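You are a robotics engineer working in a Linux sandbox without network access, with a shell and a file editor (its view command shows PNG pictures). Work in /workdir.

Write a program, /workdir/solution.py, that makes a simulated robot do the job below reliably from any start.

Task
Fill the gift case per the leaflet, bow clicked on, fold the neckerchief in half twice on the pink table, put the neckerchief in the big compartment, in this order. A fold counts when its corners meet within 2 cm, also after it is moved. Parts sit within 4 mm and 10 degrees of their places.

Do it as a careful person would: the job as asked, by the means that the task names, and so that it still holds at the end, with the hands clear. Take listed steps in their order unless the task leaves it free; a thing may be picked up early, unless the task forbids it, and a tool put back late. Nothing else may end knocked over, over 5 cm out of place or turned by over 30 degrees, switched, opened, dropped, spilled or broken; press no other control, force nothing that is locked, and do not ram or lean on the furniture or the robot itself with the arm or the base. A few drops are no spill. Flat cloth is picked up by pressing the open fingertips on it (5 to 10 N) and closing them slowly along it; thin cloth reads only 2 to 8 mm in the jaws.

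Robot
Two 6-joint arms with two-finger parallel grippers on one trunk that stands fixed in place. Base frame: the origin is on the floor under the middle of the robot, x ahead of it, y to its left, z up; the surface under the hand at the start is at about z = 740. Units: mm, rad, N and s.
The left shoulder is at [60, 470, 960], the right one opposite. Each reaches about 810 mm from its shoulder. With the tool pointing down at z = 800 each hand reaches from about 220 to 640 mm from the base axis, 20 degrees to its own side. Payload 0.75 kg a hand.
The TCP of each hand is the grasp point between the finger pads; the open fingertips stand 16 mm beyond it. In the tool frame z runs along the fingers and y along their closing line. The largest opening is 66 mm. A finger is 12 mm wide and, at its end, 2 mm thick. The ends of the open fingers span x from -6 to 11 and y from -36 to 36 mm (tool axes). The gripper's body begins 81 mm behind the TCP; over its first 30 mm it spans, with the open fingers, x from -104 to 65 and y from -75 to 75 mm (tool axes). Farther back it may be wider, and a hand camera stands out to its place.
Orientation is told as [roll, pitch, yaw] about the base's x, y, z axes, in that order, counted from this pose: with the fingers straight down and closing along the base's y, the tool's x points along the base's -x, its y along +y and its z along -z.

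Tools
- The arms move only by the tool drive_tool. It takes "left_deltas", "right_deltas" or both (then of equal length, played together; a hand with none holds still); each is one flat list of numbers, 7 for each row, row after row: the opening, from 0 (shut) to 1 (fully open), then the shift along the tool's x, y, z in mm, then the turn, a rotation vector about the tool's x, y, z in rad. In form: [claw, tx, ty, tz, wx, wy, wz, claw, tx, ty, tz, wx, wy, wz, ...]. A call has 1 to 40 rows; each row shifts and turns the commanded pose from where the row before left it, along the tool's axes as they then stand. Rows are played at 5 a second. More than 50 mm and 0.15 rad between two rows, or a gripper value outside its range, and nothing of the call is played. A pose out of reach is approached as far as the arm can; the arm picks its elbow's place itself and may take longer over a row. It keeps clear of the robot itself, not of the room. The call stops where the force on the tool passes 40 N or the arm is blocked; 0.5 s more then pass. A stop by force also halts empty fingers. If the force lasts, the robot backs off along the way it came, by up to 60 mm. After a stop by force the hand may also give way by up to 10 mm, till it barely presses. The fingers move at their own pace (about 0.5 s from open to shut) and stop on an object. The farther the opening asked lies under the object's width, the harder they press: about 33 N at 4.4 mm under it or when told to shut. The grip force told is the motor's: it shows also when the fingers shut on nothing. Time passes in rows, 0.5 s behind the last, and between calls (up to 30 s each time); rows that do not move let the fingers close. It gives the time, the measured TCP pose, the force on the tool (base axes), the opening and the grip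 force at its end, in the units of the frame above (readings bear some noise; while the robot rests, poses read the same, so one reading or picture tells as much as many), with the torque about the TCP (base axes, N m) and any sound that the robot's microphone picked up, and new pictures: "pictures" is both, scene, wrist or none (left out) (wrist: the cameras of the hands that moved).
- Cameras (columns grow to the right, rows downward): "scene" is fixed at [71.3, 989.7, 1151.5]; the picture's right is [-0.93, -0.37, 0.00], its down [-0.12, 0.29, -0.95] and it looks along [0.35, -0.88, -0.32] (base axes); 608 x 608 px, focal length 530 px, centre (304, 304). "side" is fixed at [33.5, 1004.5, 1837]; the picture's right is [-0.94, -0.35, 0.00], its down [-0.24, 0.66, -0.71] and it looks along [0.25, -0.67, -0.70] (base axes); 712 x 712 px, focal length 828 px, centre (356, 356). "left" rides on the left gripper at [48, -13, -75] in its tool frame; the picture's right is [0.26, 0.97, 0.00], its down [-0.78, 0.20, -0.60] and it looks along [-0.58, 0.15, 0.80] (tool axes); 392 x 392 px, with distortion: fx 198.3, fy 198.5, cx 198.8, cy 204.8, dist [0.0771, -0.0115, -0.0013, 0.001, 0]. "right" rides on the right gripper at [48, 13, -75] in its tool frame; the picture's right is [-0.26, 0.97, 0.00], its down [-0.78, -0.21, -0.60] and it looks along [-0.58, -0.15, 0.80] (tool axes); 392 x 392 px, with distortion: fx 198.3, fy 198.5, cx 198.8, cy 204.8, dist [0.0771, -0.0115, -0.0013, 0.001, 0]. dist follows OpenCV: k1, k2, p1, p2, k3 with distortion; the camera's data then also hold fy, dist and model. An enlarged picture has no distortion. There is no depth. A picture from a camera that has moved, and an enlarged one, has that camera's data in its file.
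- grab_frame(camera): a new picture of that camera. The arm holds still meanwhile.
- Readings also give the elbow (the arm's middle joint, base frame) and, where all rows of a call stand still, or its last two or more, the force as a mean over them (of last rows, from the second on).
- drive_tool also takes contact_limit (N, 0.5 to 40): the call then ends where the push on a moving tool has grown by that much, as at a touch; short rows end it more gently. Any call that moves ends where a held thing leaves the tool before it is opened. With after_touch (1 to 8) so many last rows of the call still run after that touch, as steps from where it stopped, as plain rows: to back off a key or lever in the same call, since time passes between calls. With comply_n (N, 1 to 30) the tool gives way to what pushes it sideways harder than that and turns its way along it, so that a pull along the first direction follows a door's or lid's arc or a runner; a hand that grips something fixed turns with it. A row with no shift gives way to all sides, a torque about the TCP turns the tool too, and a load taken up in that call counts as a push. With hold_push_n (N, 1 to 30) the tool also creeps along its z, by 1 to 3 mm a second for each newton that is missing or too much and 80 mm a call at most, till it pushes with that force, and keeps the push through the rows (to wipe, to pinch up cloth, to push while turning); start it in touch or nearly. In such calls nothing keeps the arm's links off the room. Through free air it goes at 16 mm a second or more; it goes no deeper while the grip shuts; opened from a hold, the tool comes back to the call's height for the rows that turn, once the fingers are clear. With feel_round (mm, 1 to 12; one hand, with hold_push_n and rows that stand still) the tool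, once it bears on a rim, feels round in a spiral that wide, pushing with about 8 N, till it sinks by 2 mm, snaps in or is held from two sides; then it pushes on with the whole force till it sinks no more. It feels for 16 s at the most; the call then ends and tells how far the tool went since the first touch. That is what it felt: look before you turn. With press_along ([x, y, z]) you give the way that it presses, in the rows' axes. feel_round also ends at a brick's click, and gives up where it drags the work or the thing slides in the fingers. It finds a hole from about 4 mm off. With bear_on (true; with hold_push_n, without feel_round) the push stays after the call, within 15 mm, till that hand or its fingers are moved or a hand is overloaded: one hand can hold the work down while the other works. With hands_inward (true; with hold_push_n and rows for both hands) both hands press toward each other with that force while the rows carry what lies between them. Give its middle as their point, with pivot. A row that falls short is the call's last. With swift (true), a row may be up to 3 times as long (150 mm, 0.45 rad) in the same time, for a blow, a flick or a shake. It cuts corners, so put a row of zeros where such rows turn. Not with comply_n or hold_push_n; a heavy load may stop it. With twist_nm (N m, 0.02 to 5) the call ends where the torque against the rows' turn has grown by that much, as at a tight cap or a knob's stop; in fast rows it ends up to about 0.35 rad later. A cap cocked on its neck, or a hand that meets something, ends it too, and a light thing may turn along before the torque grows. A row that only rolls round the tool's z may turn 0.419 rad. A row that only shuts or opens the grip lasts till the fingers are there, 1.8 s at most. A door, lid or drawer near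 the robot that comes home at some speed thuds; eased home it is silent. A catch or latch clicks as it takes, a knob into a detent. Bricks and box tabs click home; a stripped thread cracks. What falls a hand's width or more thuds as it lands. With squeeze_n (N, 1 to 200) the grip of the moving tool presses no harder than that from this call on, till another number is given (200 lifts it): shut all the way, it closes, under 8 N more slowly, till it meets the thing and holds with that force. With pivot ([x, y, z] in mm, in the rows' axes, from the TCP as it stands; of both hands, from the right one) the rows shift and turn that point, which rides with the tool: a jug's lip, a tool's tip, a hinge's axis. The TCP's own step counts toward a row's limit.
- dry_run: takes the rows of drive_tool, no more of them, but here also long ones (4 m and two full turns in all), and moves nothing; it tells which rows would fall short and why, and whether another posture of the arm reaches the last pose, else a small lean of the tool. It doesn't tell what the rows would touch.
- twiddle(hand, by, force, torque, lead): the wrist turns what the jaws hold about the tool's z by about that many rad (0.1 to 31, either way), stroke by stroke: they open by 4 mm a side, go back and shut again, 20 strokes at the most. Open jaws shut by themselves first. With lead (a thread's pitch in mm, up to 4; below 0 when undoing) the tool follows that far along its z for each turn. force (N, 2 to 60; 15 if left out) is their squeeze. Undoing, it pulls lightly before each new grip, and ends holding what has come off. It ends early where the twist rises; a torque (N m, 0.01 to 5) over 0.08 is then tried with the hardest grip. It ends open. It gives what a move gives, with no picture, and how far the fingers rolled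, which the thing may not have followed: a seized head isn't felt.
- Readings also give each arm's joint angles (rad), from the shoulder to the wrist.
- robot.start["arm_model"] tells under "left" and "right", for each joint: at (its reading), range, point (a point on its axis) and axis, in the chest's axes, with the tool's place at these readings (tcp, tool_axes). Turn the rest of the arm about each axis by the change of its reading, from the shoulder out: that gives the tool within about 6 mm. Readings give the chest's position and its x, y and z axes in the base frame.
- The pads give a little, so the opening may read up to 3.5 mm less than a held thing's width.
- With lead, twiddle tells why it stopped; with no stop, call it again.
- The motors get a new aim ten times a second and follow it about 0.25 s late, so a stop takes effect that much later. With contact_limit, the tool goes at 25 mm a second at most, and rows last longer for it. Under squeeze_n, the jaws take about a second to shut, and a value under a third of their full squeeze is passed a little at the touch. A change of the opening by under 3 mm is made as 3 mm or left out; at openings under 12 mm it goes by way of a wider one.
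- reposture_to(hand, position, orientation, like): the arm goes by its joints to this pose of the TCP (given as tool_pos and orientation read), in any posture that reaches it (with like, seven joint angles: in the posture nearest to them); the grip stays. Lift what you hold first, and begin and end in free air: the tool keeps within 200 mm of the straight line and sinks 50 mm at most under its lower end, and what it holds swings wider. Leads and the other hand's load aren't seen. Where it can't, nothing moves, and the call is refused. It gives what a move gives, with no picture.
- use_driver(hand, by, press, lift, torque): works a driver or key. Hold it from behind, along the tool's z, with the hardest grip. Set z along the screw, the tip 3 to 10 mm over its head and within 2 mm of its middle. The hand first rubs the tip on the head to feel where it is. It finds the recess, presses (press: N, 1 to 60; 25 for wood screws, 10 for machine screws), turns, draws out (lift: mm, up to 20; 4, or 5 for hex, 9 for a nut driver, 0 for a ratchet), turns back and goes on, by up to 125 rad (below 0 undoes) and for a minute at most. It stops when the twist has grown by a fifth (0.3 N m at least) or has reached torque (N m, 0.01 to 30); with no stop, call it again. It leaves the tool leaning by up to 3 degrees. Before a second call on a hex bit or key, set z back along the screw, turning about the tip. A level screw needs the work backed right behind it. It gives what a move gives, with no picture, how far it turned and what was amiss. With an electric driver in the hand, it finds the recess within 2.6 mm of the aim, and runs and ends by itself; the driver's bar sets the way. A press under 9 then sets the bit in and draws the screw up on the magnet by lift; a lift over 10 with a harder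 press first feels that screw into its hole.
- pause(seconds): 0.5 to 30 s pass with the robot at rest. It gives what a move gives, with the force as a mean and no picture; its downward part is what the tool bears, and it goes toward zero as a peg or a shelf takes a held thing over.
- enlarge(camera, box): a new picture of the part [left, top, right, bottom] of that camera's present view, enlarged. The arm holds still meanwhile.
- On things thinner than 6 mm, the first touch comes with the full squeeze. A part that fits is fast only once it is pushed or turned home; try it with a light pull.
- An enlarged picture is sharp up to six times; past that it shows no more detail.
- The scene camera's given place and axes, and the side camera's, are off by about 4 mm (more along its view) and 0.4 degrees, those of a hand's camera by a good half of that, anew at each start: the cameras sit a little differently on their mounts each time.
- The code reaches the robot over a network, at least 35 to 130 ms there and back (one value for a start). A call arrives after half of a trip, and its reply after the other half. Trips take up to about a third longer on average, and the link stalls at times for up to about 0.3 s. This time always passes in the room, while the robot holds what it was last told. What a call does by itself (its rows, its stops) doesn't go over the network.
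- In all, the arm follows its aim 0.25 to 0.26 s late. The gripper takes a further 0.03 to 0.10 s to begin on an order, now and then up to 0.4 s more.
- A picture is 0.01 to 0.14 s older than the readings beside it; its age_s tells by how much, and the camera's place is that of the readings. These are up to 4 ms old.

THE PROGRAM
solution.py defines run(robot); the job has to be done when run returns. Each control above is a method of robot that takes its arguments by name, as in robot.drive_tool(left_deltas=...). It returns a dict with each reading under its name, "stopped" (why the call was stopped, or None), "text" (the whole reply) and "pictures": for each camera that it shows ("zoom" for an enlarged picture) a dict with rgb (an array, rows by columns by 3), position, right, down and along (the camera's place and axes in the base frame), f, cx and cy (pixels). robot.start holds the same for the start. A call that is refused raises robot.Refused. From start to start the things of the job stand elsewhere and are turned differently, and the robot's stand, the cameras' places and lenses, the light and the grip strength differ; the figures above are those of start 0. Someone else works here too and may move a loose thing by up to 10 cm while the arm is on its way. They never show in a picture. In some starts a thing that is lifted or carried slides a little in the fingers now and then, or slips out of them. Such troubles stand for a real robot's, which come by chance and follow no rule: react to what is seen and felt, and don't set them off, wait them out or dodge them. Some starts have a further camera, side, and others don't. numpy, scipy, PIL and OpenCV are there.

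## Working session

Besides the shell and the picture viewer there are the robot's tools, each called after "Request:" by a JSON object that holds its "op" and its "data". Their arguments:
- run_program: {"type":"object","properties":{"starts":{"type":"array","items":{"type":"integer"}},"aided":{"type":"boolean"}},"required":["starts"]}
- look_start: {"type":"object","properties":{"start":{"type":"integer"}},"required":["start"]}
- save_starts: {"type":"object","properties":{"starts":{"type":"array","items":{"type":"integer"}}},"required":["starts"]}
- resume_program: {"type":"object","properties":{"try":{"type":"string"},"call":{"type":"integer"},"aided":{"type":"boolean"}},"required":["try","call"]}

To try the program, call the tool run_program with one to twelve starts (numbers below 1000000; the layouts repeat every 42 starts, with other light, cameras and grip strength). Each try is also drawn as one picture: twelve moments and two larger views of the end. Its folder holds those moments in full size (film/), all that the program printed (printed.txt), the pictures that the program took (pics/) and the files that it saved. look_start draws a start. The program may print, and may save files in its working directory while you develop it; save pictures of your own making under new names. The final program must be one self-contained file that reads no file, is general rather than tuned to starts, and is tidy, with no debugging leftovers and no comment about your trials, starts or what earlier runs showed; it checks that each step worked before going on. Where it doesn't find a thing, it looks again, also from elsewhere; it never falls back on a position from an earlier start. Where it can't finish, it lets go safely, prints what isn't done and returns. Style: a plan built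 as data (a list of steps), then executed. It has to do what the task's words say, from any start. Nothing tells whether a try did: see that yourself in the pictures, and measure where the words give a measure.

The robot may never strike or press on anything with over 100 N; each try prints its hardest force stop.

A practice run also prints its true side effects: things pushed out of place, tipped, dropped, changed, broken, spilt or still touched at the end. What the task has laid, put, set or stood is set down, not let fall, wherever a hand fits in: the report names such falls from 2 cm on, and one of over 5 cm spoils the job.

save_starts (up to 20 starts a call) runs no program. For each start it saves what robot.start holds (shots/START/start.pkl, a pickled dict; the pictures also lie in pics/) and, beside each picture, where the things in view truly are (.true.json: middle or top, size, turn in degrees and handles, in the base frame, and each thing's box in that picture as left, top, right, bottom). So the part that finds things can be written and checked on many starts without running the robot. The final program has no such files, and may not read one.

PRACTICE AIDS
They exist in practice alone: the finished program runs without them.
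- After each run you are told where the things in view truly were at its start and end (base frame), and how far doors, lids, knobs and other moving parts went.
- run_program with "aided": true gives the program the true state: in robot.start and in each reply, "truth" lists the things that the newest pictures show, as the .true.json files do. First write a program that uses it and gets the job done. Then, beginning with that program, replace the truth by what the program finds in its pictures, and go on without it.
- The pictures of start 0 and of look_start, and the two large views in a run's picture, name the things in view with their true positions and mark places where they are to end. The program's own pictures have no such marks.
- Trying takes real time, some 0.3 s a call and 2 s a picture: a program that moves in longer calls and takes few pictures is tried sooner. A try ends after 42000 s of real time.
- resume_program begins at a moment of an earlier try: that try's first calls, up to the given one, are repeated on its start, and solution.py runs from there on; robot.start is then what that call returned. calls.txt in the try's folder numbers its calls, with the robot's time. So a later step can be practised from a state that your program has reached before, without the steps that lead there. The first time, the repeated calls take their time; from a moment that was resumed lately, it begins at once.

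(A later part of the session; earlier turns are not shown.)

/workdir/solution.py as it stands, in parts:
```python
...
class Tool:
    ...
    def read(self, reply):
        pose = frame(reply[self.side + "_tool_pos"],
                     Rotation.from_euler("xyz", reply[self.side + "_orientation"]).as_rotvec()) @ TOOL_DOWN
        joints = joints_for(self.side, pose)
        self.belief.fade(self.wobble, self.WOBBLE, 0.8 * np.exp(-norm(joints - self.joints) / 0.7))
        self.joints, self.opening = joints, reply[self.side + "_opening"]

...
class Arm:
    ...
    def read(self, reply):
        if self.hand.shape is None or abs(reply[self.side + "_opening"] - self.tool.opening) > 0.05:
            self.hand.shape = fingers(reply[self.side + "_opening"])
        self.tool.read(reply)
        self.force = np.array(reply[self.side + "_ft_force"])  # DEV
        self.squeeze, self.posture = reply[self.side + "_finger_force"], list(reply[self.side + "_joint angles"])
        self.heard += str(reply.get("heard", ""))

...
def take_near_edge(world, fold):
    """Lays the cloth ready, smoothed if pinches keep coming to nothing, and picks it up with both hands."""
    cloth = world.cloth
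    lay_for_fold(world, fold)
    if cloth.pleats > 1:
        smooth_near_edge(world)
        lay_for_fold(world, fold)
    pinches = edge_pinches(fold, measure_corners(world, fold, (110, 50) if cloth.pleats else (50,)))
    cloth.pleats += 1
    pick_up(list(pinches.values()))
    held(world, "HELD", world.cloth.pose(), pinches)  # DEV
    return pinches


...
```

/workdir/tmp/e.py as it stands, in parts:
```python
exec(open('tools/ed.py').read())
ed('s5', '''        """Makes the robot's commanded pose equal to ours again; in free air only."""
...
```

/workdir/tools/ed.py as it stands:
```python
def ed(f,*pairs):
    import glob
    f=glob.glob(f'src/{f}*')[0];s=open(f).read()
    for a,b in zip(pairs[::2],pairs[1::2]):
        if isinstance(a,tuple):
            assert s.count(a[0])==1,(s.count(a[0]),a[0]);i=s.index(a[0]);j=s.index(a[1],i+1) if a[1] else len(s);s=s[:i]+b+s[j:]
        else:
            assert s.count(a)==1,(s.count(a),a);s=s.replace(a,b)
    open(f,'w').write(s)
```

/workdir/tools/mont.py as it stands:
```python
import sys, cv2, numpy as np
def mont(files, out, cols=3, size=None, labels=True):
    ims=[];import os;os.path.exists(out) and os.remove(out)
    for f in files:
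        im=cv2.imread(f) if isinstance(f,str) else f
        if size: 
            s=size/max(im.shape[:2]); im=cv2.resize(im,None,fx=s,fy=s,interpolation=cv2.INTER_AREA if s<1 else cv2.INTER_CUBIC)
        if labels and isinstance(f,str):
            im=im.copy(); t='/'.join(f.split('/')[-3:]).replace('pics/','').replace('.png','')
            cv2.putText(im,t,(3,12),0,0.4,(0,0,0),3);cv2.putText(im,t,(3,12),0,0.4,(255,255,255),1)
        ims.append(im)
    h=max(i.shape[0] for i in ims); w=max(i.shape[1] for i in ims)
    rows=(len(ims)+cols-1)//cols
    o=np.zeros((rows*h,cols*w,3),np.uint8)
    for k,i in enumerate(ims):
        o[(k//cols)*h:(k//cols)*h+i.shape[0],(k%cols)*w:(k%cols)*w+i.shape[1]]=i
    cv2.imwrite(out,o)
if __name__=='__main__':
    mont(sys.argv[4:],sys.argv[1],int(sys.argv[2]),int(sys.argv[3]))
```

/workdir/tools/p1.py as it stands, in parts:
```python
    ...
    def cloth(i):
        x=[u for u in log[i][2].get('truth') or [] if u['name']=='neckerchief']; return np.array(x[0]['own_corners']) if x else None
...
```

```bash
cd /workdir && python3 - <<'E'
exec(open('tools/ed.py').read())
ed('sc','''smoothed if pinches keep coming to nothing''','''smoothed if an earlier pinch has come to nothing''','''    if cloth.pleats > 1:
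''','''    if cloth.pleats:
''')
E
cat tools/f.sh; sh tools/f.sh; python3 tools/unused.py; wc solution.py; awk 'length>125' solution.py | wc -l; grep -n -i -E 'DEV|note\(|checkpoint|pickle|open\(' solution.py | head; cp solution.py tmp/final_178.py; cp -r src tmp/src_178
```

```text
# final build
cat src/s*.py | grep -v '# DEV$' > solution.py; python3 -c "exec(open('solution.py').read())"; python3 -m pyflakes solution.py 2>/dev/null; grep -n -E "note\(|DEV|checkpoint" solution.py; wc solution.py
  2301  13704 113143 solution.py
undefined set() longest 126
  2301  13704 113143 solution.py
2
948:    def develop(self, name, picture):
963:            return self.develop(name, self.robot.grab_frame(camera=name)["pictures"][name])
971:        return self.develop(name, reply["pictures"]["zoom"])
```

```bash
cd /workdir && cmp solution.py tmp/final_178.py && awk 'length>124 {print FILENAME": "$0}' src/s*.py | grep -v DEV | cut -c1-170; cat tools/parts.py | head -40
```

```text
src/s2_shapes.py:                         (block((-118, -25), (-26, 26), (-148, -97)), None), (block((49, 70), (-25, 25), (-102, -76)), None)])}
src/s8_parts.py:     slots = [(rack, frame((0, y, FLOOR - part.shape.low[2]))) for rack in world.racks if rack.shape is shape for y in offsets]
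src/s9_assembly.py:     if kind.lies_flat(part.pose()) or kind is GREETING and distance(nearer_arm(world, part.pose()), place.pose(world)) > 700:
src/sa_sight.py:     cloth.put(None, max((cloth.pose() @ yawed(angle) for angle in spins(4)), key=lambda pose: pose[0, 0]), on_table(2, 0.01))
src/sb_cloth.py:     return min([enough] + [shape.distances(apply(inv(place), edges)).min() for shape, place in world.scene(world.cloth)[2:]])
import pickle,sys,numpy as np
np.set_printoptions(precision=1,suppress=True)
G={'incense box':(-108.25,-75.5),'amber oil bottle':(-108.25,-25),'rose water bottle':(-108.25,25),'soap box':(-108.25,75.5),'greeting card':(138.6,-60)}
for run in sys.argv[1:]:
    log=pickle.load(open('runs/%s/log.pkl'%run,'rb')); last=None;t=0
    for n,k,r in log:
        t=r.get('time_s',t); tr={u['name']:u for u in r.get('truth') or []}
        if 'gift case' in tr and 'incense box' in tr:
            c=tr['gift case']; a=np.radians(c['yaw']+90); R=np.array([[np.cos(a),np.sin(a)],[-np.sin(a),np.cos(a)]])
            s=str(c['centre'])+str(c['yaw'])+' '.join(str((R@(np.array(tr[g]['centre'][:2])-c['centre'][:2])-G[g])) if g in tr else '-' for g in G)
            key=(c['centre'],tr['incense box']['centre'])
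            if key!=last and tr['incense box']['centre'][0]<330: print(run,t,s)
            last=key
```

Request:
{"op": "run_program", "data": {"starts": [200,201,202,203,204,205]}}

```text
start 200: the program ran to its end; ended at 848 s after 594 calls; force stops 0; side effects: none; picture: runs/178_start200/film.png
truly, at the start (base frame, mm): long divider middle [643.0, 131.0, 759.0], turned 108.0 degrees; short divider middle [285.0, 333.0, 765.0], turned -90.0 degrees; short divider middle [285.0, 297.0, 765.0], turned -90.0 degrees; short divider middle [285.0, 261.0, 765.0], turned -90.0 degrees; greeting card middle [285.0, 369.0, 767.0], turned 0.0 degrees; soap box middle [519.0, 273.0, 779.0], turned 8.0 degrees; rose water bottle middle [411.0, 374.0, 785.0], turned -22.0 degrees; amber oil bottle middle [581.0, 468.0, 785.0], turned 169.0 degrees; incense box middle [331.0, 431.0, 779.0], turned -164.0 degrees; red bow middle [568.0, 397.0, 752.0], turned -85.0 degrees; neckerchief middle [418.0, -342.0, 740.0], its own corners [[285.0, -142.0, 740.0], [218.0, -475.0, 740.0], [551.0, -542.0, 740.0], [618.0, -209.0, 740.0]], 100% lying open; pink table top [580.0, -70.0, 740.0], turned -90.0 degrees; big compartment top [447.0, 45.0, 746.0], turned -90.0 degrees; gift case middle [415.0, 45.0, 765.0], turned -90.0 degrees
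truly, at the end (base frame, mm): long divider middle [317.0, 64.0, 765.0], turned 91.0 degrees; short divider middle [288.0, 13.0, 765.0], turned -90.0 degrees; short divider middle [287.0, 63.0, 765.0], turned -90.0 degrees; short divider middle [287.0, 113.0, 765.0], turned -89.0 degrees; greeting card middle [535.0, 6.0, 799.0], turned 91.0 degrees; soap box middle [286.0, 141.0, 785.0], turned -89.0 degrees; rose water bottle middle [288.0, 87.0, 791.0], turned -62.0 degrees; amber oil bottle middle [288.0, 38.0, 791.0], turned 110.0 degrees; incense box middle [288.0, -14.0, 785.0], turned 90.0 degrees; red bow middle [534.0, 66.0, 788.0], turned -134.0 degrees; neckerchief middle [418.0, 62.0, 750.0], its own corners [[360.0, -8.0, 751.0], [355.0, -6.0, 748.0], [360.0, -6.0, 751.0], [360.0, -10.0, 746.0]], 20% lying open; pink table top [580.0, -70.0, 740.0], turned -90.0 degrees; big compartment top [427.0, 65.0, 746.0], turned -89.0 degrees
All done.

start 201: the program ran to its end; ended at 934 s after 673 calls; force stops 0; side effects: none; picture: runs/178_start201/film.png
truly, at the start (base frame, mm): long divider middle [415.0, 102.0, 765.0], turned 0.0 degrees; short divider middle [285.0, 233.0, 765.0], turned -90.0 degrees; short divider middle [285.0, 197.0, 765.0], turned -90.0 degrees; short divider middle [285.0, 161.0, 765.0], turned -90.0 degrees; greeting card middle [285.0, 269.0, 767.0], turned 0.0 degrees; soap box middle [569.0, 161.0, 779.0], turned -180.0 degrees; rose water bottle middle [471.0, 224.0, 785.0], turned -135.0 degrees; amber oil bottle middle [628.0, 270.0, 785.0], turned -143.0 degrees; incense box middle [526.0, 416.0, 779.0], turned 60.0 degrees; red bow middle [425.0, 370.0, 752.0], turned -28.0 degrees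; neckerchief middle [441.0, -384.0, 740.0], its own corners [[298.0, -190.0, 740.0], [247.0, -527.0, 740.0], [584.0, -578.0, 740.0], [635.0, -241.0, 740.0]], 100% lying open; pink table top [580.0, -170.0, 740.0], turned -90.0 degrees; big compartment top [447.0, -55.0, 746.0], turned -90.0 degrees; gift case middle [415.0, -55.0, 765.0], turned -90.0 degrees
truly, at the end (base frame, mm): long divider middle [317.0, -49.0, 765.0], turned 90.0 degrees; short divider middle [287.0, -99.0, 765.0], turned 89.0 degrees; short divider middle [287.0, -49.0, 765.0], turned -91.0 degrees; short divider middle [288.0, 2.0, 765.0], turned -91.0 degrees; greeting card middle [533.0, -110.0, 799.0], turned 90.0 degrees; soap box middle [287.0, 27.0, 785.0], turned 90.0 degrees; rose water bottle middle [287.0, -25.0, 791.0], turned -179.0 degrees; amber oil bottle middle [287.0, -73.0, 791.0], turned 156.0 degrees; incense box middle [287.0, -124.0, 785.0], turned 0.0 degrees; red bow middle [534.0, -50.0, 788.0], turned 45.0 degrees; neckerchief middle [415.0, -56.0, 749.0], its own corners [[343.0, -117.0, 746.0], [346.0, -120.0, 749.0], [345.0, -117.0, 749.0], [345.0, -117.0, 746.0]], 21% lying open; pink table top [580.0, -170.0, 740.0], turned -90.0 degrees; big compartment top [427.0, -49.0, 746.0], turned -90.0 degrees
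All done.

start 202: the program ran to its end; ended at 782 s after 579 calls; force stops 0; side effects: none; picture: runs/178_start202/film.png
truly, at the start (base frame, mm): long divider middle [503.0, 431.0, 759.0], turned -96.0 degrees; short divider middle [335.0, 333.0, 765.0], turned -90.0 degrees; short divider middle [335.0, 297.0, 765.0], turned -90.0 degrees; short divider middle [335.0, 261.0, 765.0], turned -90.0 degrees; greeting card middle [335.0, 369.0, 767.0], turned 0.0 degrees; soap box middle [599.0, 326.0, 779.0], turned -4.0 degrees; rose water bottle middle [636.0, 226.0, 785.0], turned 96.0 degrees; amber oil bottle middle [483.0, 262.0, 785.0], turned 165.0 degrees; incense box middle [699.0, 349.0, 779.0], turned -83.0 degrees; red bow middle [335.0, 411.0, 752.0], turned 92.0 degrees; neckerchief middle [424.0, -261.0, 740.0], its own corners [[255.0, -90.0, 740.0], [253.0, -430.0, 740.0], [593.0, -432.0, 740.0], [595.0, -92.0, 740.0]], 100% lying open; pink table top [630.0, -70.0, 740.0], turned -90.0 degrees; big compartment top [497.0, 45.0, 746.0], turned -90.0 degrees; gift case middle [465.0, 45.0, 765.0], turned -90.0 degrees
truly, at the end (base frame, mm): long divider middle [323.0, 64.0, 765.0], turned 91.0 degrees; short divider middle [295.0, 13.0, 765.0], turned -89.0 degrees; short divider middle [293.0, 63.0, 765.0], turned -88.0 degrees; short divider middle [292.0, 113.0, 765.0], turned -88.0 degrees; greeting card middle [541.0, 9.0, 799.0], turned 91.0 degrees; soap box middle [291.0, 138.0, 785.0], turned -89.0 degrees; rose water bottle middle [293.0, 87.0, 791.0], turned 38.0 degrees; amber oil bottle middle [295.0, 36.0, 791.0], turned 112.0 degrees; incense box middle [296.0, -11.0, 785.0], turned -179.0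 degrees; red bow middle [540.0, 69.0, 788.0], turned -43.0 degrees; neckerchief middle [354.0, -216.0, 751.0], its own corners [[484.0, -219.0, 741.0], [352.0, -256.0, 771.0], [351.0, -255.0, 772.0], [490.0, -228.0, 740.0]], 27% lying open; pink table top [630.0, -70.0, 740.0], turned -90.0 degrees; big compartment top [433.0, 66.0, 746.0], turned -89.0 degrees
second fold: the neckerchief has slipped out
second fold: the neckerchief does not lie flat and square
second fold: the neckerchief does not lie flat and square
second fold: the neckerchief does not lie flat and square
second fold: the neckerchief does not lie flat and square
second fold: the neckerchief does not lie flat and square
second fold: the neckerchief does not lie flat and square
second fold: the neckerchief does not lie flat and square
Not done: second fold, case back in its place, neckerchief into the big compartment, neckerchief clear of the walls

start 203: the program ran to its end; ended at 861 s after 606 calls; force stops 0; side effects: none; picture: runs/178_start203/film.png
truly, at the start (base frame, mm): long divider middle [415.0, 202.0, 765.0], turned 0.0 degrees; short divider middle [285.0, 333.0, 765.0], turned -90.0 degrees; short divider middle [285.0, 297.0, 765.0], turned -90.0 degrees; short divider middle [285.0, 261.0, 765.0], turned -90.0 degrees; greeting card middle [285.0, 369.0, 767.0], turned 0.0 degrees; soap box middle [616.0, 88.0, 779.0], turned 129.0 degrees; rose water bottle middle [582.0, 495.0, 785.0], turned 110.0 degrees; amber oil bottle middle [565.0, 291.0, 785.0], turned 89.0 degrees; incense box middle [530.0, 380.0, 779.0], turned -36.0 degrees; red bow middle [468.0, 444.0, 752.0], turned 173.0 degrees; neckerchief middle [443.0, -321.0, 740.0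], its own corners [[227.0, -215.0, 740.0], [337.0, -537.0, 740.0], [659.0, -427.0, 740.0], [549.0, -105.0, 740.0]], 100% lying open; pink table top [580.0, -70.0, 740.0], turned -90.0 degrees; big compartment top [447.0, 45.0, 746.0], turned -90.0 degrees; gift case middle [415.0, 45.0, 765.0], turned -90.0 degrees
truly, at the end (base frame, mm): long divider middle [316.0, 66.0, 765.0], turned -89.0 degrees; short divider middle [287.0, 15.0, 765.0], turned -89.0 degrees; short divider middle [286.0, 65.0, 765.0], turned -89.0 degrees; short divider middle [287.0, 115.0, 765.0], turned -89.0 degrees; greeting card middle [534.0, 7.0, 799.0], turned 91.0 degrees; soap box middle [286.0, 142.0, 785.0], turned -89.0 degrees; rose water bottle middle [286.0, 91.0, 791.0], turned 31.0 degrees; amber oil bottle middle [288.0, 40.0, 791.0], turned 32.0 degrees; incense box middle [288.0, -9.0, 785.0], turned -89.0 degrees; red bow middle [533.0, 68.0, 788.0], turned 136.0 degrees; neckerchief middle [419.0, 64.0, 749.0], its own corners [[376.0, -14.0, 746.0], [371.0, -14.0, 748.0], [361.0, -6.0, 751.0], [371.0, -12.0, 746.0]], 20% lying open; pink table top [580.0, -70.0, 740.0], turned -90.0 degrees; big compartment top [426.0, 66.0, 746.0], turned -89.0 degrees
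All done.

start 204: the program ran to its end; ended at 800 s after 581 calls; force stops 0; side effects: none; picture: runs/178_start204/film.png
truly, at the start (base frame, mm): long divider middle [415.0, 202.0, 765.0], turned 0.0 degrees; short divider middle [285.0, 333.0, 765.0], turned -90.0 degrees; short divider middle [285.0, 297.0, 765.0], turned -90.0 degrees; short divider middle [285.0, 261.0, 765.0], turned -90.0 degrees; greeting card middle [285.0, 369.0, 767.0], turned 0.0 degrees; soap box middle [586.0, 218.0, 779.0], turned -42.0 degrees; rose water bottle middle [364.0, 311.0, 785.0], turned 69.0 degrees; amber oil bottle middle [278.0, 431.0, 785.0], turned 112.0 degrees; incense box middle [495.0, 254.0, 779.0], turned 121.0 degrees; red bow middle [436.0, 349.0, 752.0], turned -63.0 degrees; neckerchief middle [485.0, -300.0, 740.0], its own corners [[311.0, -134.0, 740.0], [319.0, -474.0, 740.0], [659.0, -466.0, 740.0], [651.0, -126.0, 740.0]], 100% lying open; pink table top [580.0, -70.0, 740.0], turned -90.0 degrees; big compartment top [447.0, 45.0, 746.0], turned -90.0 degrees; gift case middle [415.0, 45.0, 765.0], turned -90.0 degrees
truly, at the end (base frame, mm): long divider middle [316.0, 63.0, 765.0], turned -90.0 degrees; short divider middle [287.0, 13.0, 765.0], turned -90.0 degrees; short divider middle [287.0, 63.0, 765.0], turned -90.0 degrees; short divider middle [286.0, 113.0, 765.0], turned -90.0 degrees; greeting card middle [533.0, 4.0, 799.0], turned 90.0 degrees; soap box middle [285.0, 138.0, 785.0], turned -90.0 degrees; rose water bottle middle [286.0, 88.0, 791.0], turned 36.0 degrees; amber oil bottle middle [285.0, 38.0, 791.0], turned 50.0 degrees; incense box middle [287.0, -12.0, 785.0], turned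 90.0 degrees; red bow middle [533.0, 64.0, 788.0], turned -89.0 degrees; neckerchief middle [420.0, 63.0, 750.0], its own corners [[355.0, -4.0, 749.0], [354.0, -9.0, 749.0], [360.0, -1.0, 750.0], [362.0, -8.0, 746.0]], 20% lying open; pink table top [580.0, -70.0, 740.0], turned -90.0 degrees; big compartment top [426.0, 64.0, 746.0], turned -90.0 degrees
All done.

start 205: the program ran to its end; ended at 832 s after 576 calls; force stops 0; side effects: none; picture: runs/178_start205/film.png
truly, at the start (base frame, mm): long divider middle [415.0, 202.0, 765.0], turned 0.0 degrees; short divider middle [285.0, 333.0, 765.0], turned -90.0 degrees; short divider middle [285.0, 297.0, 765.0], turned -90.0 degrees; short divider middle [285.0, 261.0, 765.0], turned -90.0 degrees; greeting card middle [285.0, 369.0, 767.0], turned 0.0 degrees; soap box middle [460.0, 510.0, 779.0], turned -99.0 degrees; rose water bottle middle [429.0, 405.0, 785.0], turned -13.0 degrees; amber oil bottle middle [566.0, 320.0, 785.0], turned 81.0 degrees; incense box middle [529.0, 470.0, 779.0], turned 152.0 degrees; red bow middle [402.0, 310.0, 752.0], turned 124.0 degrees; neckerchief middle [421.0, -325.0, 740.0], its own corners [[235.0, -173.0, 740.0], [269.0, -511.0, 740.0], [607.0, -477.0, 740.0], [573.0, -139.0, 740.0]], 100% lying open; pink table top [580.0, -70.0, 740.0], turned -90.0 degrees; big compartment top [447.0, 45.0, 746.0], turned -90.0 degrees; gift case middle [415.0, 45.0, 765.0], turned -90.0 degrees
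truly, at the end (base frame, mm): long divider middle [321.0, 61.0, 765.0], turned -89.0 degrees; short divider middle [292.0, 10.0, 765.0], turned -89.0 degrees; short divider middle [292.0, 61.0, 765.0], turned -89.0 degrees; short divider middle [292.0, 111.0, 765.0], turned -89.0 degrees; greeting card middle [539.0, 3.0, 799.0], turned 90.0 degrees; soap box middle [292.0, 137.0, 785.0], turned -179.0 degrees; rose water bottle middle [292.0, 86.0, 791.0], turned -57.0 degrees; amber oil bottle middle [292.0, 36.0, 791.0], turned 20.0 degrees; incense box middle [295.0, -16.0, 785.0], turned 91.0 degrees; red bow middle [538.0, 63.0, 788.0], turned 90.0 degrees; neckerchief middle [430.0, 58.0, 750.0], its own corners [[363.0, -4.0, 746.0], [376.0, -5.0, 749.0], [370.0, -10.0, 749.0], [367.0, -7.0, 746.0]], 19% lying open; pink table top [580.0, -70.0, 740.0], turned -90.0 degrees; big compartment top [431.0, 62.0, 746.0], turned -89.0 degrees
All done.
```

```bash
cd /workdir; ls runs/178_start202 runs/178_start202/film; ls runs/178_start202/pics | tail -42 | tr '\n' ' '; tail -120 runs/178_start202/calls.txt | head -60 | awk '{printf "%s:%s:%s ", $1,$2,substr($4,1,4)}'
```

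```text
runs/178_start202:
calls.txt
film
film.png
pics
printed.txt
solution.py

runs/178_start202/film:
00_0s.png
01_39s.png
02_87s.png
03_121s.png
04_171s.png
05_235s.png
06_281s.png
07_365s.png
08_468s.png
09_578s.png
10_678s.png
11_782s.png
517_right.json 517_right.png 534_right.json 534_right.png 536_right.json 536_right.png 545_right.json 545_right.png 547_right.json 547_right.png 549_right.json 549_right.png 551_left.json 551_left.png 580_right.json 580_right.png 582_right.json 582_right.png 587_right.json 587_right.png 589_right.json 589_right.png 593_right.json 593_right.png 595_right.json 595_right.png 600_right.json 600_right.png 602_right.json 602_right.png 606_right.json 606_right.png 608_right.json 608_right.png 612_right.json 612_right.png 614_right.json 614_right.png 618_right.json 618_right.png 620_right.json 620_right.png 460:568.9:grab 461:570.0:driv 462:572.4:driv 463:574.8:driv 464:574.9:grab 465:575.1:grab 466:577.7:driv 467:579.7:driv 468:581.1:driv 469:581.2:grab 470:581.4:grab 471:582.7:driv 472:585.4:driv 473:587.4:driv 474:592.4:driv 475:597.6:driv 476:597.7:grab 477:600.2:driv 478:600.3:grab 479:601.2:repo 480:602.0:repo 481:607.4:driv 482:609.4:driv 483:610.4:driv 484:612.0:driv 485:613.6:driv 486:622.3:driv 487:624.3:driv 488:626.3:driv 489:627.1:repo 490:627.9:driv 491:630.1:driv 492:630.9:repo 493:635.9:driv 494:636.0:grab 495:638.1:driv 496:638.2:grab 497:643.7:driv 498:645.7:driv 499:647.5:driv 500:649.1:driv 501:653.5:driv 502:655.5:driv 503:659.2:driv 504:659.3:grab 505:661.3:driv 506:661.4:grab 507:664.2:driv 508:664.3:grab 509:671.7:driv 510:671.8:grab 511:673.3:driv 512:674.5:driv 513:676.1:driv 514:677.8:driv 515:679.0:driv 516:680.6:driv 517:682.3:driv 518:683.4:driv 519:687.0:driv 
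```

```bash
cd /workdir && sed -n '517,540p' runs/178_start202/calls.txt | awk '{printf "%s:%s:%s ", $1,$2,substr($4,1,4)}'; echo; sed -n '500,545p' runs/178_start204/calls.txt | awk '{printf "%s:%s:%s ", $1,$2,substr($4,1,4)}'; P=runs/178_start202/pics; python3 tools/mont.py tmp/m.png 3 392 $P/545_right.png $P/547_right.png $P/549_right.png $P/551_left.png $P/580_right.png $P/582_right.png; cat tmp/res.py; sed -n 1,100p src/dev.py
```

```text
517:682.3:driv 518:683.4:driv 519:687.0:driv 520:688.4:driv 521:690.4:driv 522:694.0:driv 523:695.4:driv 524:697.4:driv 525:698.9:driv 526:701.3:driv 527:702.5:driv 528:704.9:driv 529:709.6:driv 530:710.8:driv 531:713.4:driv 532:715.4:driv 533:716.3:repo 534:717.1:repo 535:722.9:driv 536:725.9:driv 537:726.0:grab 538:728.0:driv 539:728.2:grab 540:729.1:repo 
500:629.3:grab 501:630.5:driv 502:632.6:driv 503:635.0:driv 504:635.1:grab 505:635.2:grab 506:637.7:driv 507:640.0:driv 508:641.4:driv 509:641.4:grab 510:641.6:grab 511:643.9:driv 512:646.4:driv 513:648.4:driv 514:653.4:driv 515:657.0:driv 516:658.5:driv 517:659.5:driv 518:660.8:driv 519:662.4:driv 520:666.1:driv 521:668.5:driv 522:674.5:driv 523:674.6:grab 524:676.9:driv 525:676.9:grab 526:677.8:repo 527:678.6:repo 528:679.3:repo 529:680.1:repo 530:682.2:driv 531:682.3:grab 532:684.3:driv 533:684.3:grab 534:687.0:driv 535:689.0:driv 536:690.6:driv 537:692.1:driv 538:700.7:driv 539:703.5:driv 540:705.5:driv 541:711.5:driv 542:711.5:grab 543:713.5:driv 544:713.6:grab 545:721.4:driv def main(robot):
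    DEV.update(draw=False, checkpoints=True, shots=False)
    world, _ = restore(robot, 'RUN/cp_stepFIRST')
    for k, (name, f, a) in list(enumerate(PLAN))[FIRST:LAST]:
        note('STEP', name); checkpoint(world, 'step%d' % k)
        if not carry_out(world, name, f, a): return note('FAILED', name)


import contextlib, pickle, time, os, traceback
np.set_printoptions(precision=2, suppress=True, linewidth=200)
DEV = dict(n=0, t=0.0, moves=[], draw=True, dir='.', last=None)


def note(*words):
    print('%.0f' % DEV['t'], *[('%.2f' % w if isinstance(w, (float, np.floating)) else w.round(1) if isinstance(w, np.ndarray) and w.dtype.kind == 'f' else w) for w in words])


def record(reply):
    DEV['t'] = reply['time_s']
    if reply['stopped'] or 'short' in reply['text'] or 'measured one' in reply['text']:
        note('STOP', [l[:40] + l[40:].split('as the arm can')[-1][:90] for l in reply['text'].split('\n') if 'stopped in' in l or 'reach' in l])


def trace(view, node, outline, share):
    if not DEV['draw']:
        return
    if not hasattr(view, 'im'):
        DEV['n'] += 1
        view.id = DEV['n']
        view.im = np.clip(view.rgb[..., ::-1], 0, 255).astype(np.uint8).copy()
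        view.k = 0
    if len(outline) >= 12:
        view.pose = view.camera.pose()
        off, q = outline.match(2)
        for u, g in zip(outline.pixels, q):
            cv2.circle(view.im, tuple(np.round(u * 16).astype(int)), 6, (0, 255, 0) if g > 0.25 else (255, 255, 0), -1, cv2.LINE_AA, 4)
        view.k += 1
        cv2.putText(view.im, '%s %.2f' % (node.name, share), (3, 14 + 12 * view.k), 0, 0.4, (255, 255, 255), 1)
    cv2.imwrite('%s/v%03d_%s.jpg' % (DEV['dir'], view.id, view.camera.name), view.im, [1, 92])


class Recorder:
    def __init__(self, robot):
        self.robot, self.start, self.Refused, self.log, self.truth = robot, robot.start, robot.Refused, [('start', {}, robot.start)], {}

    def __getattr__(self, name):
        def call(**k):
            r = getattr(self.robot, name)(**k)
            self.log.append((name, k, r))
            if r.get('truth'):
                new = {t['name'] for t in r['truth']}
                same = DEV.get('truth_t') == DEV['t']
                DEV['truth'] = r['truth'] + [t for t in DEV.get('truth') or [] if t['name'] not in new or (same and t['centre'] not in [u.get('centre') for u in r['truth']] if 'centre' in t else False)]
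                DEV['truth_t'] = DEV['t']
            return r
        return call


def devrun(main):
    def go(robot):
        rec = Recorder(robot)
        with contextlib.redirect_stdout(open('out.txt', 'w', buffering=1)):
            try:
                t = time.time()
                main(rec)
            except Exception:
                print(traceback.format_exc())
            finally:
                print('real', time.time() - t, 'cpu', time.process_time())
                pickle.dump(DEV['moves'], open('moves.pkl', 'wb'))
                pickle.dump([(n, k, {a: ({c: {d: e for d, e in p.items() if d != 'rgb'} for c, p in b.items()} if a == 'pictures' else b) for a, b in r.items()}) for n, k, r in rec.log], open('log.pkl', 'wb'))
    return go


def compare(world, names=None):
    tr = DEV.get('truth') or []
    c = [t for t in tr if t['name'] == 'gift case']
    if not c:
        return
    M = frame((*c[0]['centre'][:2], 740), (0, 0, np.radians(c[0]['yaw'] + 90))) @ inv(world.case.pose())
    out = []
    for p in world.things:
        T = M @ p.pose()
        ts = [t for t in tr if t['name'] == p.name]
        if names and (p.name not in names or p is not next(x for x in world.parts if x.name == p.name and not x.place)):
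            continue
        if ts:
            t = min(ts, key=lambda t: norm(T[:3, 3] - t['centre']))
            n = 360 / getattr(getattr(p, 'kind', None), 'symmetry', 4)
            out.append('%s %s %.0f' % (p.name[:5], (T[:3, 3] - t['centre']).round(1), 0 if n < 20 else (np.degrees(heading(T[:, 0])) - t.get('yaw', 0) + 45) % 90 - 45))
        else:
            out.append('%s @%s %.0f' % (p.name[:7], T[:3, 3].round(), np.degrees(heading(T[:, 0]))))
    note('ERR', '; '.join(out), 'MISSING', [p.name for p in world.parts if p not in world.things])


def true_misfit(part, place):
    tr = DEV.get('truth') or []
    c = [t for t in tr if t['name'] == 'gift case']
    ts = [t for t in tr if t['name'] == part.name]
    if not c or not ts:
        return None
    M = inv(frame((*c[0]['centre'][:2], 740), (0, 0, np.radians(c[0]['yaw'] + 90))))
    t = min(ts, key=lambda t: norm(apply(M, t['centre']) - place.local[:3, 3]))
    return '%s yaw %s tilt %s case %s %s' % ((apply(M, t['centre']) - place.local[:3, 3]).round(1), t['yaw'], t.get('tilt'), c[0]['centre'][:2], c[0]['yaw'])
```

View /workdir/tmp/m.png

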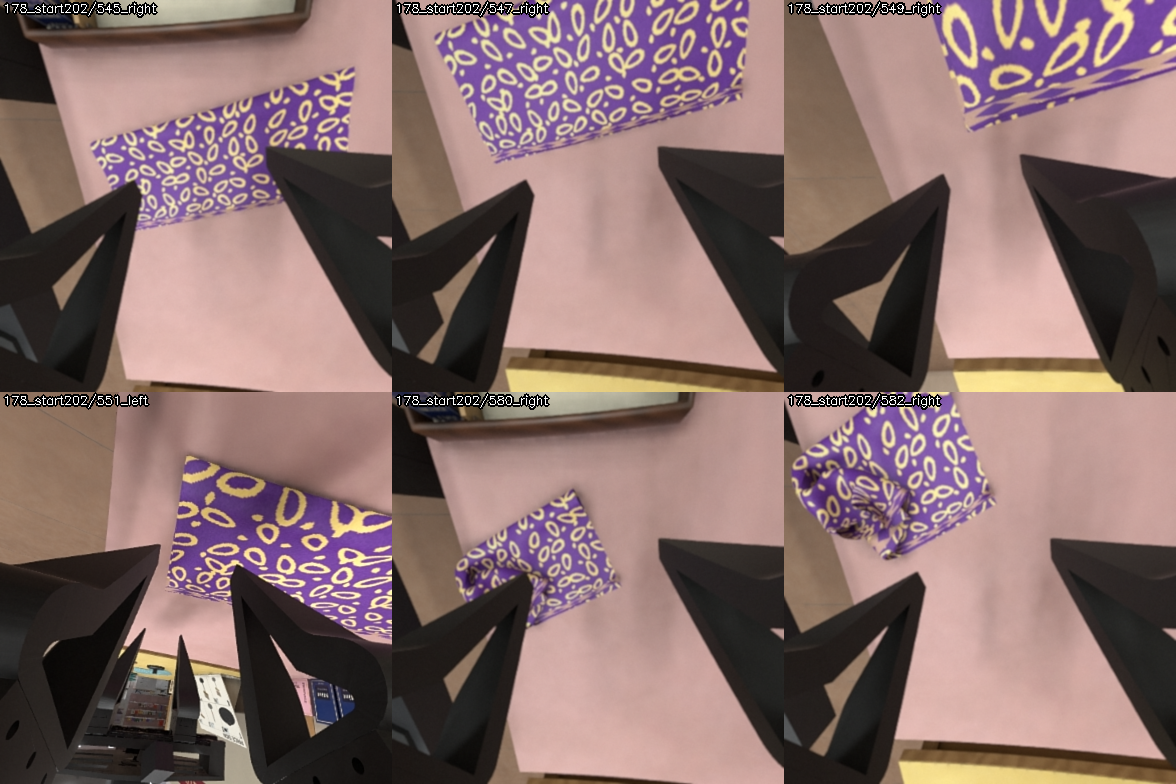

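```bash
cd /workdir && for r in 151_start153 155_start160; do echo == $r; grep -B9 -m1 "slipped out" runs/$r/out.txt | cut -c1-170; done; echo; grep -l "CARRY STOP" runs/1[3-7]*/out.txt | while read f; do echo $f $(grep -E "CARRY STOP" $f | head -3 | tr '\n' ' ') "|" $(grep -E "STEP (first|second|neckerchief into)" $f | awk '{print $1}' | tr '\n' ' '); done | cut -c6-200
```

```text
== 151_start153
466 settle 1 [ 0.4  0.3 -0.3] [-1.6 -3.3 -7.8]
469 touch right [-0.7  0.4  0.2] [-8.9 -0.  -4.1] [ 3.  -0.7 13.6]
471 settle 1 [ 0.4  0.4 -1.6] [7.2 2.4 6.2]
474 touch left [ 0.1 -0.6  0.2] [-1.8 -3.3 -0.8] [ 0.7 -1.5 12.4]
474 CHECKPOINT press1 390
478 SHUT [(1.6, 11.0), (1.6, 5.2)]
481 UPr1 [[-2,-13,9]]
481 TEST ['r', 'l'] [(1.6, 16.7), (0.7, 33.4)]
481 HELD1 [[-2,-13,9]] [[0,11,4]]
first fold: the neckerchief has slipped out
== 155_start160
602 settle 1 [ 0.4 -0.4  0.7] [-2.4 -1.2 -1.8]
605 touch left [ 0.3 -0.1  0.8] [-4.9 -3.6 -6.7] [-0.1  1.3 13.8]
605 CHECKPOINT press1 475
608 SHUT [(1.6, 17.2), (1.6, 6.4)]
613 UPr1 [[-3,-11,8]]
613 TEST ['r', 'l'] [(1.6, 16.4), (0.8, 32.4)]
613 HELD1 [[-3,-11,8]] [[0,13,7]]
620 SEEN left [[1,-1,0]]
620 SEEN right [[0,-4,0]]
first fold: the neckerchief has slipped out

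156_start172/out.txt 501 CARRY STOP [1.6, 0.0] | 440 637 767
168_start185/out.txt 526 CARRY STOP [1.5, 0.0] | 468 661 790
169_start192/out.txt 138 CARRY STOP [1.7, 0.0] | 80
171_start185/out.txt 296 CARRY STOP [0.0] | 82
171_start192/out.txt 130 CARRY STOP [0.0] | 78
172_start186/out.txt 145 CARRY STOP [1.7, 0.0] | 85 324 457
172_start192/out.txt 138 CARRY STOP [1.7, 0.0] | 80 312 443
175_start156/out.txt 154 CARRY STOP [1.8, 0.0] | 82
```

Request:
{"op": "run_program", "data": {"starts": [206,207,208,209,210,211]}}

```text
start 206: the program ran to its end; ended at 928 s after 623 calls; force stops 0; side effects: none; picture: runs/179_start206/film.png
truly, at the start (base frame, mm): long divider middle [415.0, 202.0, 765.0], turned 0.0 degrees; short divider middle [285.0, 333.0, 765.0], turned -90.0 degrees; short divider middle [285.0, 297.0, 765.0], turned -90.0 degrees; short divider middle [285.0, 261.0, 765.0], turned -90.0 degrees; greeting card middle [285.0, 369.0, 767.0], turned 0.0 degrees; soap box middle [455.0, 257.0, 779.0], turned 106.0 degrees; rose water bottle middle [532.0, 290.0, 785.0], turned -42.0 degrees; amber oil bottle middle [574.0, 199.0, 785.0], turned 153.0 degrees; incense box middle [459.0, 359.0, 779.0], turned 161.0 degrees; red bow middle [559.0, 398.0, 752.0], turned 24.0 degrees; neckerchief middle [394.0, -302.0, 740.0], its own corners [[208.0, -150.0, 740.0], [242.0, -488.0, 740.0], [580.0, -454.0, 740.0], [546.0, -116.0, 740.0]], 100% lying open; pink table top [580.0, -70.0, 740.0], turned -90.0 degrees; big compartment top [447.0, 45.0, 746.0], turned -90.0 degrees; gift case middle [415.0, 45.0, 765.0], turned -90.0 degrees
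truly, at the end (base frame, mm): long divider middle [314.0, 64.0, 765.0], turned -90.0 degrees; short divider middle [286.0, 13.0, 765.0], turned -90.0 degrees; short divider middle [284.0, 64.0, 765.0], turned -89.0 degrees; short divider middle [284.0, 114.0, 765.0], turned -89.0 degrees; greeting card middle [532.0, 4.0, 799.0], turned 91.0 degrees; soap box middle [284.0, 138.0, 785.0], turned 0.0 degrees; rose water bottle middle [283.0, 90.0, 791.0], turned -93.0 degrees; amber oil bottle middle [286.0, 39.0, 791.0], turned 104.0 degrees; incense box middle [285.0, -12.0, 785.0], turned 90.0 degrees; red bow middle [532.0, 65.0, 788.0], turned 1.0 degrees; neckerchief middle [415.0, 67.0, 749.0], its own corners [[368.0, -2.0, 749.0], [360.0, -9.0, 746.0], [358.0, -3.0, 752.0], [361.0, -4.0, 746.0]], 18% lying open; pink table top [580.0, -70.0, 740.0], turned -90.0 degrees; big compartment top [425.0, 64.0, 746.0], turned -90.0 degrees
All done.

start 207: the program ran to its end; ended at 844 s after 584 calls; force stops 0; side effects: none; picture: runs/179_start207/film.png
truly, at the start (base frame, mm): long divider middle [638.0, 354.0, 759.0], turned -96.0 degrees; short divider middle [285.0, 333.0, 765.0], turned -90.0 degrees; short divider middle [285.0, 297.0, 765.0], turned -90.0 degrees; short divider middle [285.0, 261.0, 765.0], turned -90.0 degrees; greeting card middle [285.0, 369.0, 767.0], turned 0.0 degrees; soap box middle [358.0, 476.0, 779.0], turned -132.0 degrees; rose water bottle middle [401.0, 377.0, 785.0], turned -62.0 degrees; amber oil bottle middle [575.0, 203.0, 785.0], turned 8.0 degrees; incense box middle [561.0, 333.0, 779.0], turned -42.0 degrees; red bow middle [552.0, 415.0, 752.0], turned 105.0 degrees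; neckerchief middle [456.0, -298.0, 740.0], its own corners [[270.0, -145.0, 740.0], [303.0, -484.0, 740.0], [641.0, -451.0, 740.0], [609.0, -113.0, 740.0]], 100% lying open; pink table top [580.0, -70.0, 740.0], turned -90.0 degrees; big compartment top [447.0, 45.0, 746.0], turned -90.0 degrees; gift case middle [415.0, 45.0, 765.0], turned -90.0 degrees
truly, at the end (base frame, mm): long divider middle [318.0, 62.0, 765.0], turned 91.0 degrees; short divider middle [290.0, 10.0, 765.0], turned -88.0 degrees; short divider middle [289.0, 60.0, 765.0], turned -88.0 degrees; short divider middle [288.0, 110.0, 765.0], turned -88.0 degrees; greeting card middle [537.0, 7.0, 799.0], turned 91.0 degrees; soap box middle [286.0, 136.0, 785.0], turned 92.0 degrees; rose water bottle middle [288.0, 85.0, 791.0], turned -106.0 degrees; amber oil bottle middle [290.0, 37.0, 791.0], turned -2.0 degrees; incense box middle [290.0, -15.0, 785.0], turned -88.0 degrees; red bow middle [535.0, 67.0, 788.0], turned 47.0 degrees; neckerchief middle [424.0, 59.0, 749.0], its own corners [[369.0, -9.0, 747.0], [365.0, -18.0, 749.0], [368.0, -14.0, 748.0], [368.0, -12.0, 746.0]], 21% lying open; pink table top [580.0, -70.0, 740.0], turned -90.0 degrees; big compartment top [428.0, 64.0, 746.0], turned -89.0 degrees
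All done.

start 208: the program ran to its end; ended at 854 s after 616 calls; force stops 0; side effects: none; picture: runs/179_start208/film.png
truly, at the start (base frame, mm): long divider middle [415.0, 202.0, 765.0], turned 0.0 degrees; short divider middle [285.0, 333.0, 765.0], turned -90.0 degrees; short divider middle [285.0, 297.0, 765.0], turned -90.0 degrees; short divider middle [285.0, 261.0, 765.0], turned -90.0 degrees; greeting card middle [285.0, 369.0, 767.0], turned 0.0 degrees; soap box middle [504.0, 491.0, 779.0], turned -81.0 degrees; rose water bottle middle [700.0, 309.0, 785.0], turned -21.0 degrees; amber oil bottle middle [632.0, 225.0, 785.0], turned 95.0 degrees; incense box middle [584.0, 353.0, 779.0], turned 23.0 degrees; red bow middle [457.0, 330.0, 752.0], turned -5.0 degrees; neckerchief middle [389.0, -314.0, 740.0], its own corners [[210.0, -153.0, 740.0], [228.0, -493.0, 740.0], [568.0, -475.0, 740.0], [550.0, -135.0, 740.0]], 100% lying open; pink table top [580.0, -70.0, 740.0], turned -90.0 degrees; big compartment top [447.0, 45.0, 746.0], turned -90.0 degrees; gift case middle [415.0, 45.0, 765.0], turned -90.0 degrees
truly, at the end (base frame, mm): long divider middle [317.0, 62.0, 765.0], turned -90.0 degrees; short divider middle [288.0, 12.0, 765.0], turned -90.0 degrees; short divider middle [288.0, 62.0, 765.0], turned -90.0 degrees; short divider middle [287.0, 112.0, 765.0], turned -89.0 degrees; greeting card middle [534.0, 4.0, 799.0], turned 90.0 degrees; soap box middle [288.0, 138.0, 785.0], turned -179.0 degrees; rose water bottle middle [286.0, 88.0, 791.0], turned 72.0 degrees; amber oil bottle middle [289.0, 36.0, 791.0], turned 66.0 degrees; incense box middle [289.0, -14.0, 785.0], turned -89.0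 degrees; red bow middle [534.0, 64.0, 788.0], turned -45.0 degrees; neckerchief middle [417.0, 55.0, 750.0], its own corners [[363.0, -13.0, 747.0], [359.0, -15.0, 750.0], [361.0, -19.0, 753.0], [361.0, -10.0, 746.0]], 19% lying open; pink table top [580.0, -70.0, 740.0], turned -90.0 degrees; big compartment top [427.0, 63.0, 746.0], turned -90.0 degrees
All done.

start 209: the program ran to its end; ended at 814 s after 595 calls; force stops 0; side effects: none; picture: runs/179_start209/film.png
truly, at the start (base frame, mm): long divider middle [335.0, 482.0, 759.0], turned -178.0 degrees; short divider middle [285.0, 333.0, 765.0], turned -90.0 degrees; short divider middle [285.0, 297.0, 765.0], turned -90.0 degrees; short divider middle [285.0, 261.0, 765.0], turned -90.0 degrees; greeting card middle [285.0, 369.0, 767.0], turned 0.0 degrees; soap box middle [568.0, 221.0, 779.0], turned 179.0 degrees; rose water bottle middle [604.0, 389.0, 785.0], turned 69.0 degrees; amber oil bottle middle [420.0, 316.0, 785.0], turned -68.0 degrees; incense box middle [535.0, 325.0, 779.0], turned -177.0 degrees; red bow middle [436.0, 383.0, 752.0], turned 24.0 degrees; neckerchief middle [454.0, -292.0, 740.0], its own corners [[264.0, -145.0, 740.0], [307.0, -482.0, 740.0], [644.0, -439.0, 740.0], [601.0, -102.0, 740.0]], 100% lying open; pink table top [580.0, -70.0, 740.0], turned -90.0 degrees; big compartment top [447.0, 45.0, 746.0], turned -90.0 degrees; gift case middle [415.0, 45.0, 765.0], turned -90.0 degrees; gift case leaflet middle [755.0, -18.0, 873.0], turned -101.0 degrees
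truly, at the end (base frame, mm): long divider middle [317.0, 66.0, 765.0], turned 90.0 degrees; short divider middle [288.0, 16.0, 765.0], turned -89.0 degrees; short divider middle [287.0, 66.0, 765.0], turned -89.0 degrees; short divider middle [287.0, 115.0, 765.0], turned -89.0 degrees; greeting card middle [534.0, 7.0, 799.0], turned 90.0 degrees; soap box middle [286.0, 143.0, 785.0], turned 90.0 degrees; rose water bottle middle [287.0, 90.0, 791.0], turned 11.0 degrees; amber oil bottle middle [286.0, 40.0, 791.0], turned -114.0 degrees; incense box middle [285.0, -11.0, 785.0], turned 89.0 degrees; red bow middle [534.0, 67.0, 788.0], turned 91.0 degrees; neckerchief middle [417.0, 58.0, 750.0], its own corners [[359.0, -11.0, 746.0], [362.0, -19.0, 747.0], [361.0, -18.0, 752.0], [361.0, -10.0, 746.0]], 21% lying open; big compartment top [427.0, 66.0, 746.0], turned -90.0 degrees
All done.

start 210: the program ran to its end; ended at 844 s after 587 calls; force stops 0; side effects: none; picture: runs/179_start210/film.png
truly, at the start (base frame, mm): long divider middle [478.0, 289.0, 759.0], turned 167.0 degrees; short divider middle [285.0, 333.0, 765.0], turned -90.0 degrees; short divider middle [285.0, 297.0, 765.0], turned -90.0 degrees; short divider middle [285.0, 261.0, 765.0], turned -90.0 degrees; greeting card middle [285.0, 369.0, 767.0], turned 0.0 degrees; soap box middle [436.0, 408.0, 779.0], turned 125.0 degrees; rose water bottle middle [622.0, 142.0, 785.0], turned 11.0 degrees; amber oil bottle middle [340.0, 460.0, 785.0], turned 117.0 degrees; incense box middle [641.0, 432.0, 779.0], turned -112.0 degrees; red bow middle [688.0, 268.0, 752.0], turned 171.0 degrees; neckerchief middle [443.0, -317.0, 740.0], its own corners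 [[266.0, -155.0, 740.0], [281.0, -494.0, 740.0], [620.0, -479.0, 740.0], [605.0, -140.0, 740.0]], 100% lying open; pink table top [580.0, -70.0, 740.0], turned -90.0 degrees; big compartment top [447.0, 45.0, 746.0], turned -90.0 degrees; gift case middle [415.0, 45.0, 765.0], turned -90.0 degrees
truly, at the end (base frame, mm): long divider middle [316.0, 62.0, 765.0], turned 90.0 degrees; short divider middle [287.0, 12.0, 765.0], turned -91.0 degrees; short divider middle [286.0, 62.0, 765.0], turned -90.0 degrees; short divider middle [286.0, 112.0, 765.0], turned -90.0 degrees; greeting card middle [533.0, 2.0, 799.0], turned 90.0 degrees; soap box middle [287.0, 135.0, 785.0], turned 90.0 degrees; rose water bottle middle [287.0, 87.0, 791.0], turned -49.0 degrees; amber oil bottle middle [287.0, 37.0, 791.0], turned 56.0 degrees; incense box middle [286.0, -15.0, 785.0], turned -180.0 degrees; red bow middle [533.0, 62.0, 788.0], turned 135.0 degrees; neckerchief middle [408.0, 55.0, 750.0], its own corners [[331.0, -4.0, 747.0], [344.0, -1.0, 748.0], [339.0, -2.0, 750.0], [337.0, -3.0, 746.0]], 21% lying open; pink table top [580.0, -70.0, 740.0], turned -90.0 degrees; big compartment top [426.0, 62.0, 746.0], turned -90.0 degrees
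All done.

start 211: the program ran to its end; ended at 935 s after 633 calls; force stops 0; side effects: none; picture: runs/179_start211/film.png
truly, at the start (base frame, mm): long divider middle [415.0, 202.0, 765.0], turned 0.0 degrees; short divider middle [285.0, 333.0, 765.0], turned -90.0 degrees; short divider middle [285.0, 297.0, 765.0], turned -90.0 degrees; short divider middle [285.0, 261.0, 765.0], turned -90.0 degrees; greeting card middle [285.0, 369.0, 767.0], turned 0.0 degrees; soap box middle [642.0, 387.0, 779.0], turned -51.0 degrees; rose water bottle middle [327.0, 462.0, 785.0], turned -22.0 degrees; amber oil bottle middle [364.0, 338.0, 785.0], turned 147.0 degrees; incense box middle [543.0, 365.0, 779.0], turned -153.0 degrees; red bow middle [650.0, 154.0, 752.0], turned 178.0 degrees; neckerchief middle [415.0, -256.0, 740.0], its own corners [[257.0, -75.0, 740.0], [234.0, -414.0, 740.0], [573.0, -437.0, 740.0], [596.0, -98.0, 740.0]], 100% lying open; pink table top [580.0, -70.0, 740.0], turned -90.0 degrees; big compartment top [447.0, 45.0, 746.0], turned -90.0 degrees; gift case middle [415.0, 45.0, 765.0], turned -90.0 degrees
truly, at the end (base frame, mm): long divider middle [317.0, 64.0, 765.0], turned -90.0 degrees; short divider middle [289.0, 14.0, 765.0], turned -90.0 degrees; short divider middle [288.0, 64.0, 765.0], turned -89.0 degrees; short divider middle [288.0, 114.0, 765.0], turned -90.0 degrees; greeting card middle [535.0, 5.0, 799.0], turned 90.0 degrees; soap box middle [289.0, 139.0, 785.0], turned -180.0 degrees; rose water bottle middle [288.0, 89.0, 791.0], turned -97.0 degrees; amber oil bottle middle [288.0, 38.0, 791.0], turned 118.0 degrees; incense box middle [288.0, -12.0, 785.0], turned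 90.0 degrees; red bow middle [535.0, 65.0, 788.0], turned -180.0 degrees; neckerchief middle [425.0, 56.0, 751.0], its own corners [[395.0, -20.0, 751.0], [369.0, -19.0, 746.0], [376.0, -17.0, 754.0], [378.0, -9.0, 746.0]], 18% lying open; pink table top [580.0, -70.0, 740.0], turned -90.0 degrees; big compartment top [428.0, 64.0, 746.0], turned -90.0 degrees
short divider: the arm was stopped
short divider: it has been moved
All done.
```

```bash
cd /workdir; ls runs/179_start211/pics | grep png | tail -62 | sed 's/.png//; s/_right/r/; s/_left/l/' | tr '\n' ' '
```

```text
431_zoom 437_zoom 438_zoom 439_zoom 443_zoom 444_zoom 445_zoom 451_scene 452_side 453l 455_zoom 456_zoom 457_zoom 466_zoom 467_zoom 468_zoom 472_zoom 473_zoom 474_zoom 481_zoom 482_zoom 483_zoom 492_zoom 493_zoom 494_zoom 504_zoom 505_zoom 506_zoom 508r 510l 527r 528l 530r 531l 535r 536l 540r 541l 548r 550r 567r 569r 578r 580r 582r 584l 603r 604l 606r 607l 611r 612l 616r 617l 631r 633r 639r 641r 652r 654r 675l 677l 
```

```bash
cd /workdir && P=runs/179_start211/pics; python3 tools/mont.py tmp/m.png 4 360 $P/510_left.png $P/536_left.png $P/541_left.png $P/548_right.png $P/550_right.png $P/580_right.png $P/611_right.png $P/616_right.png $P/633_right.png $P/641_right.png $P/675_left.png $P/677_left.png
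```

```text
(no output)
```

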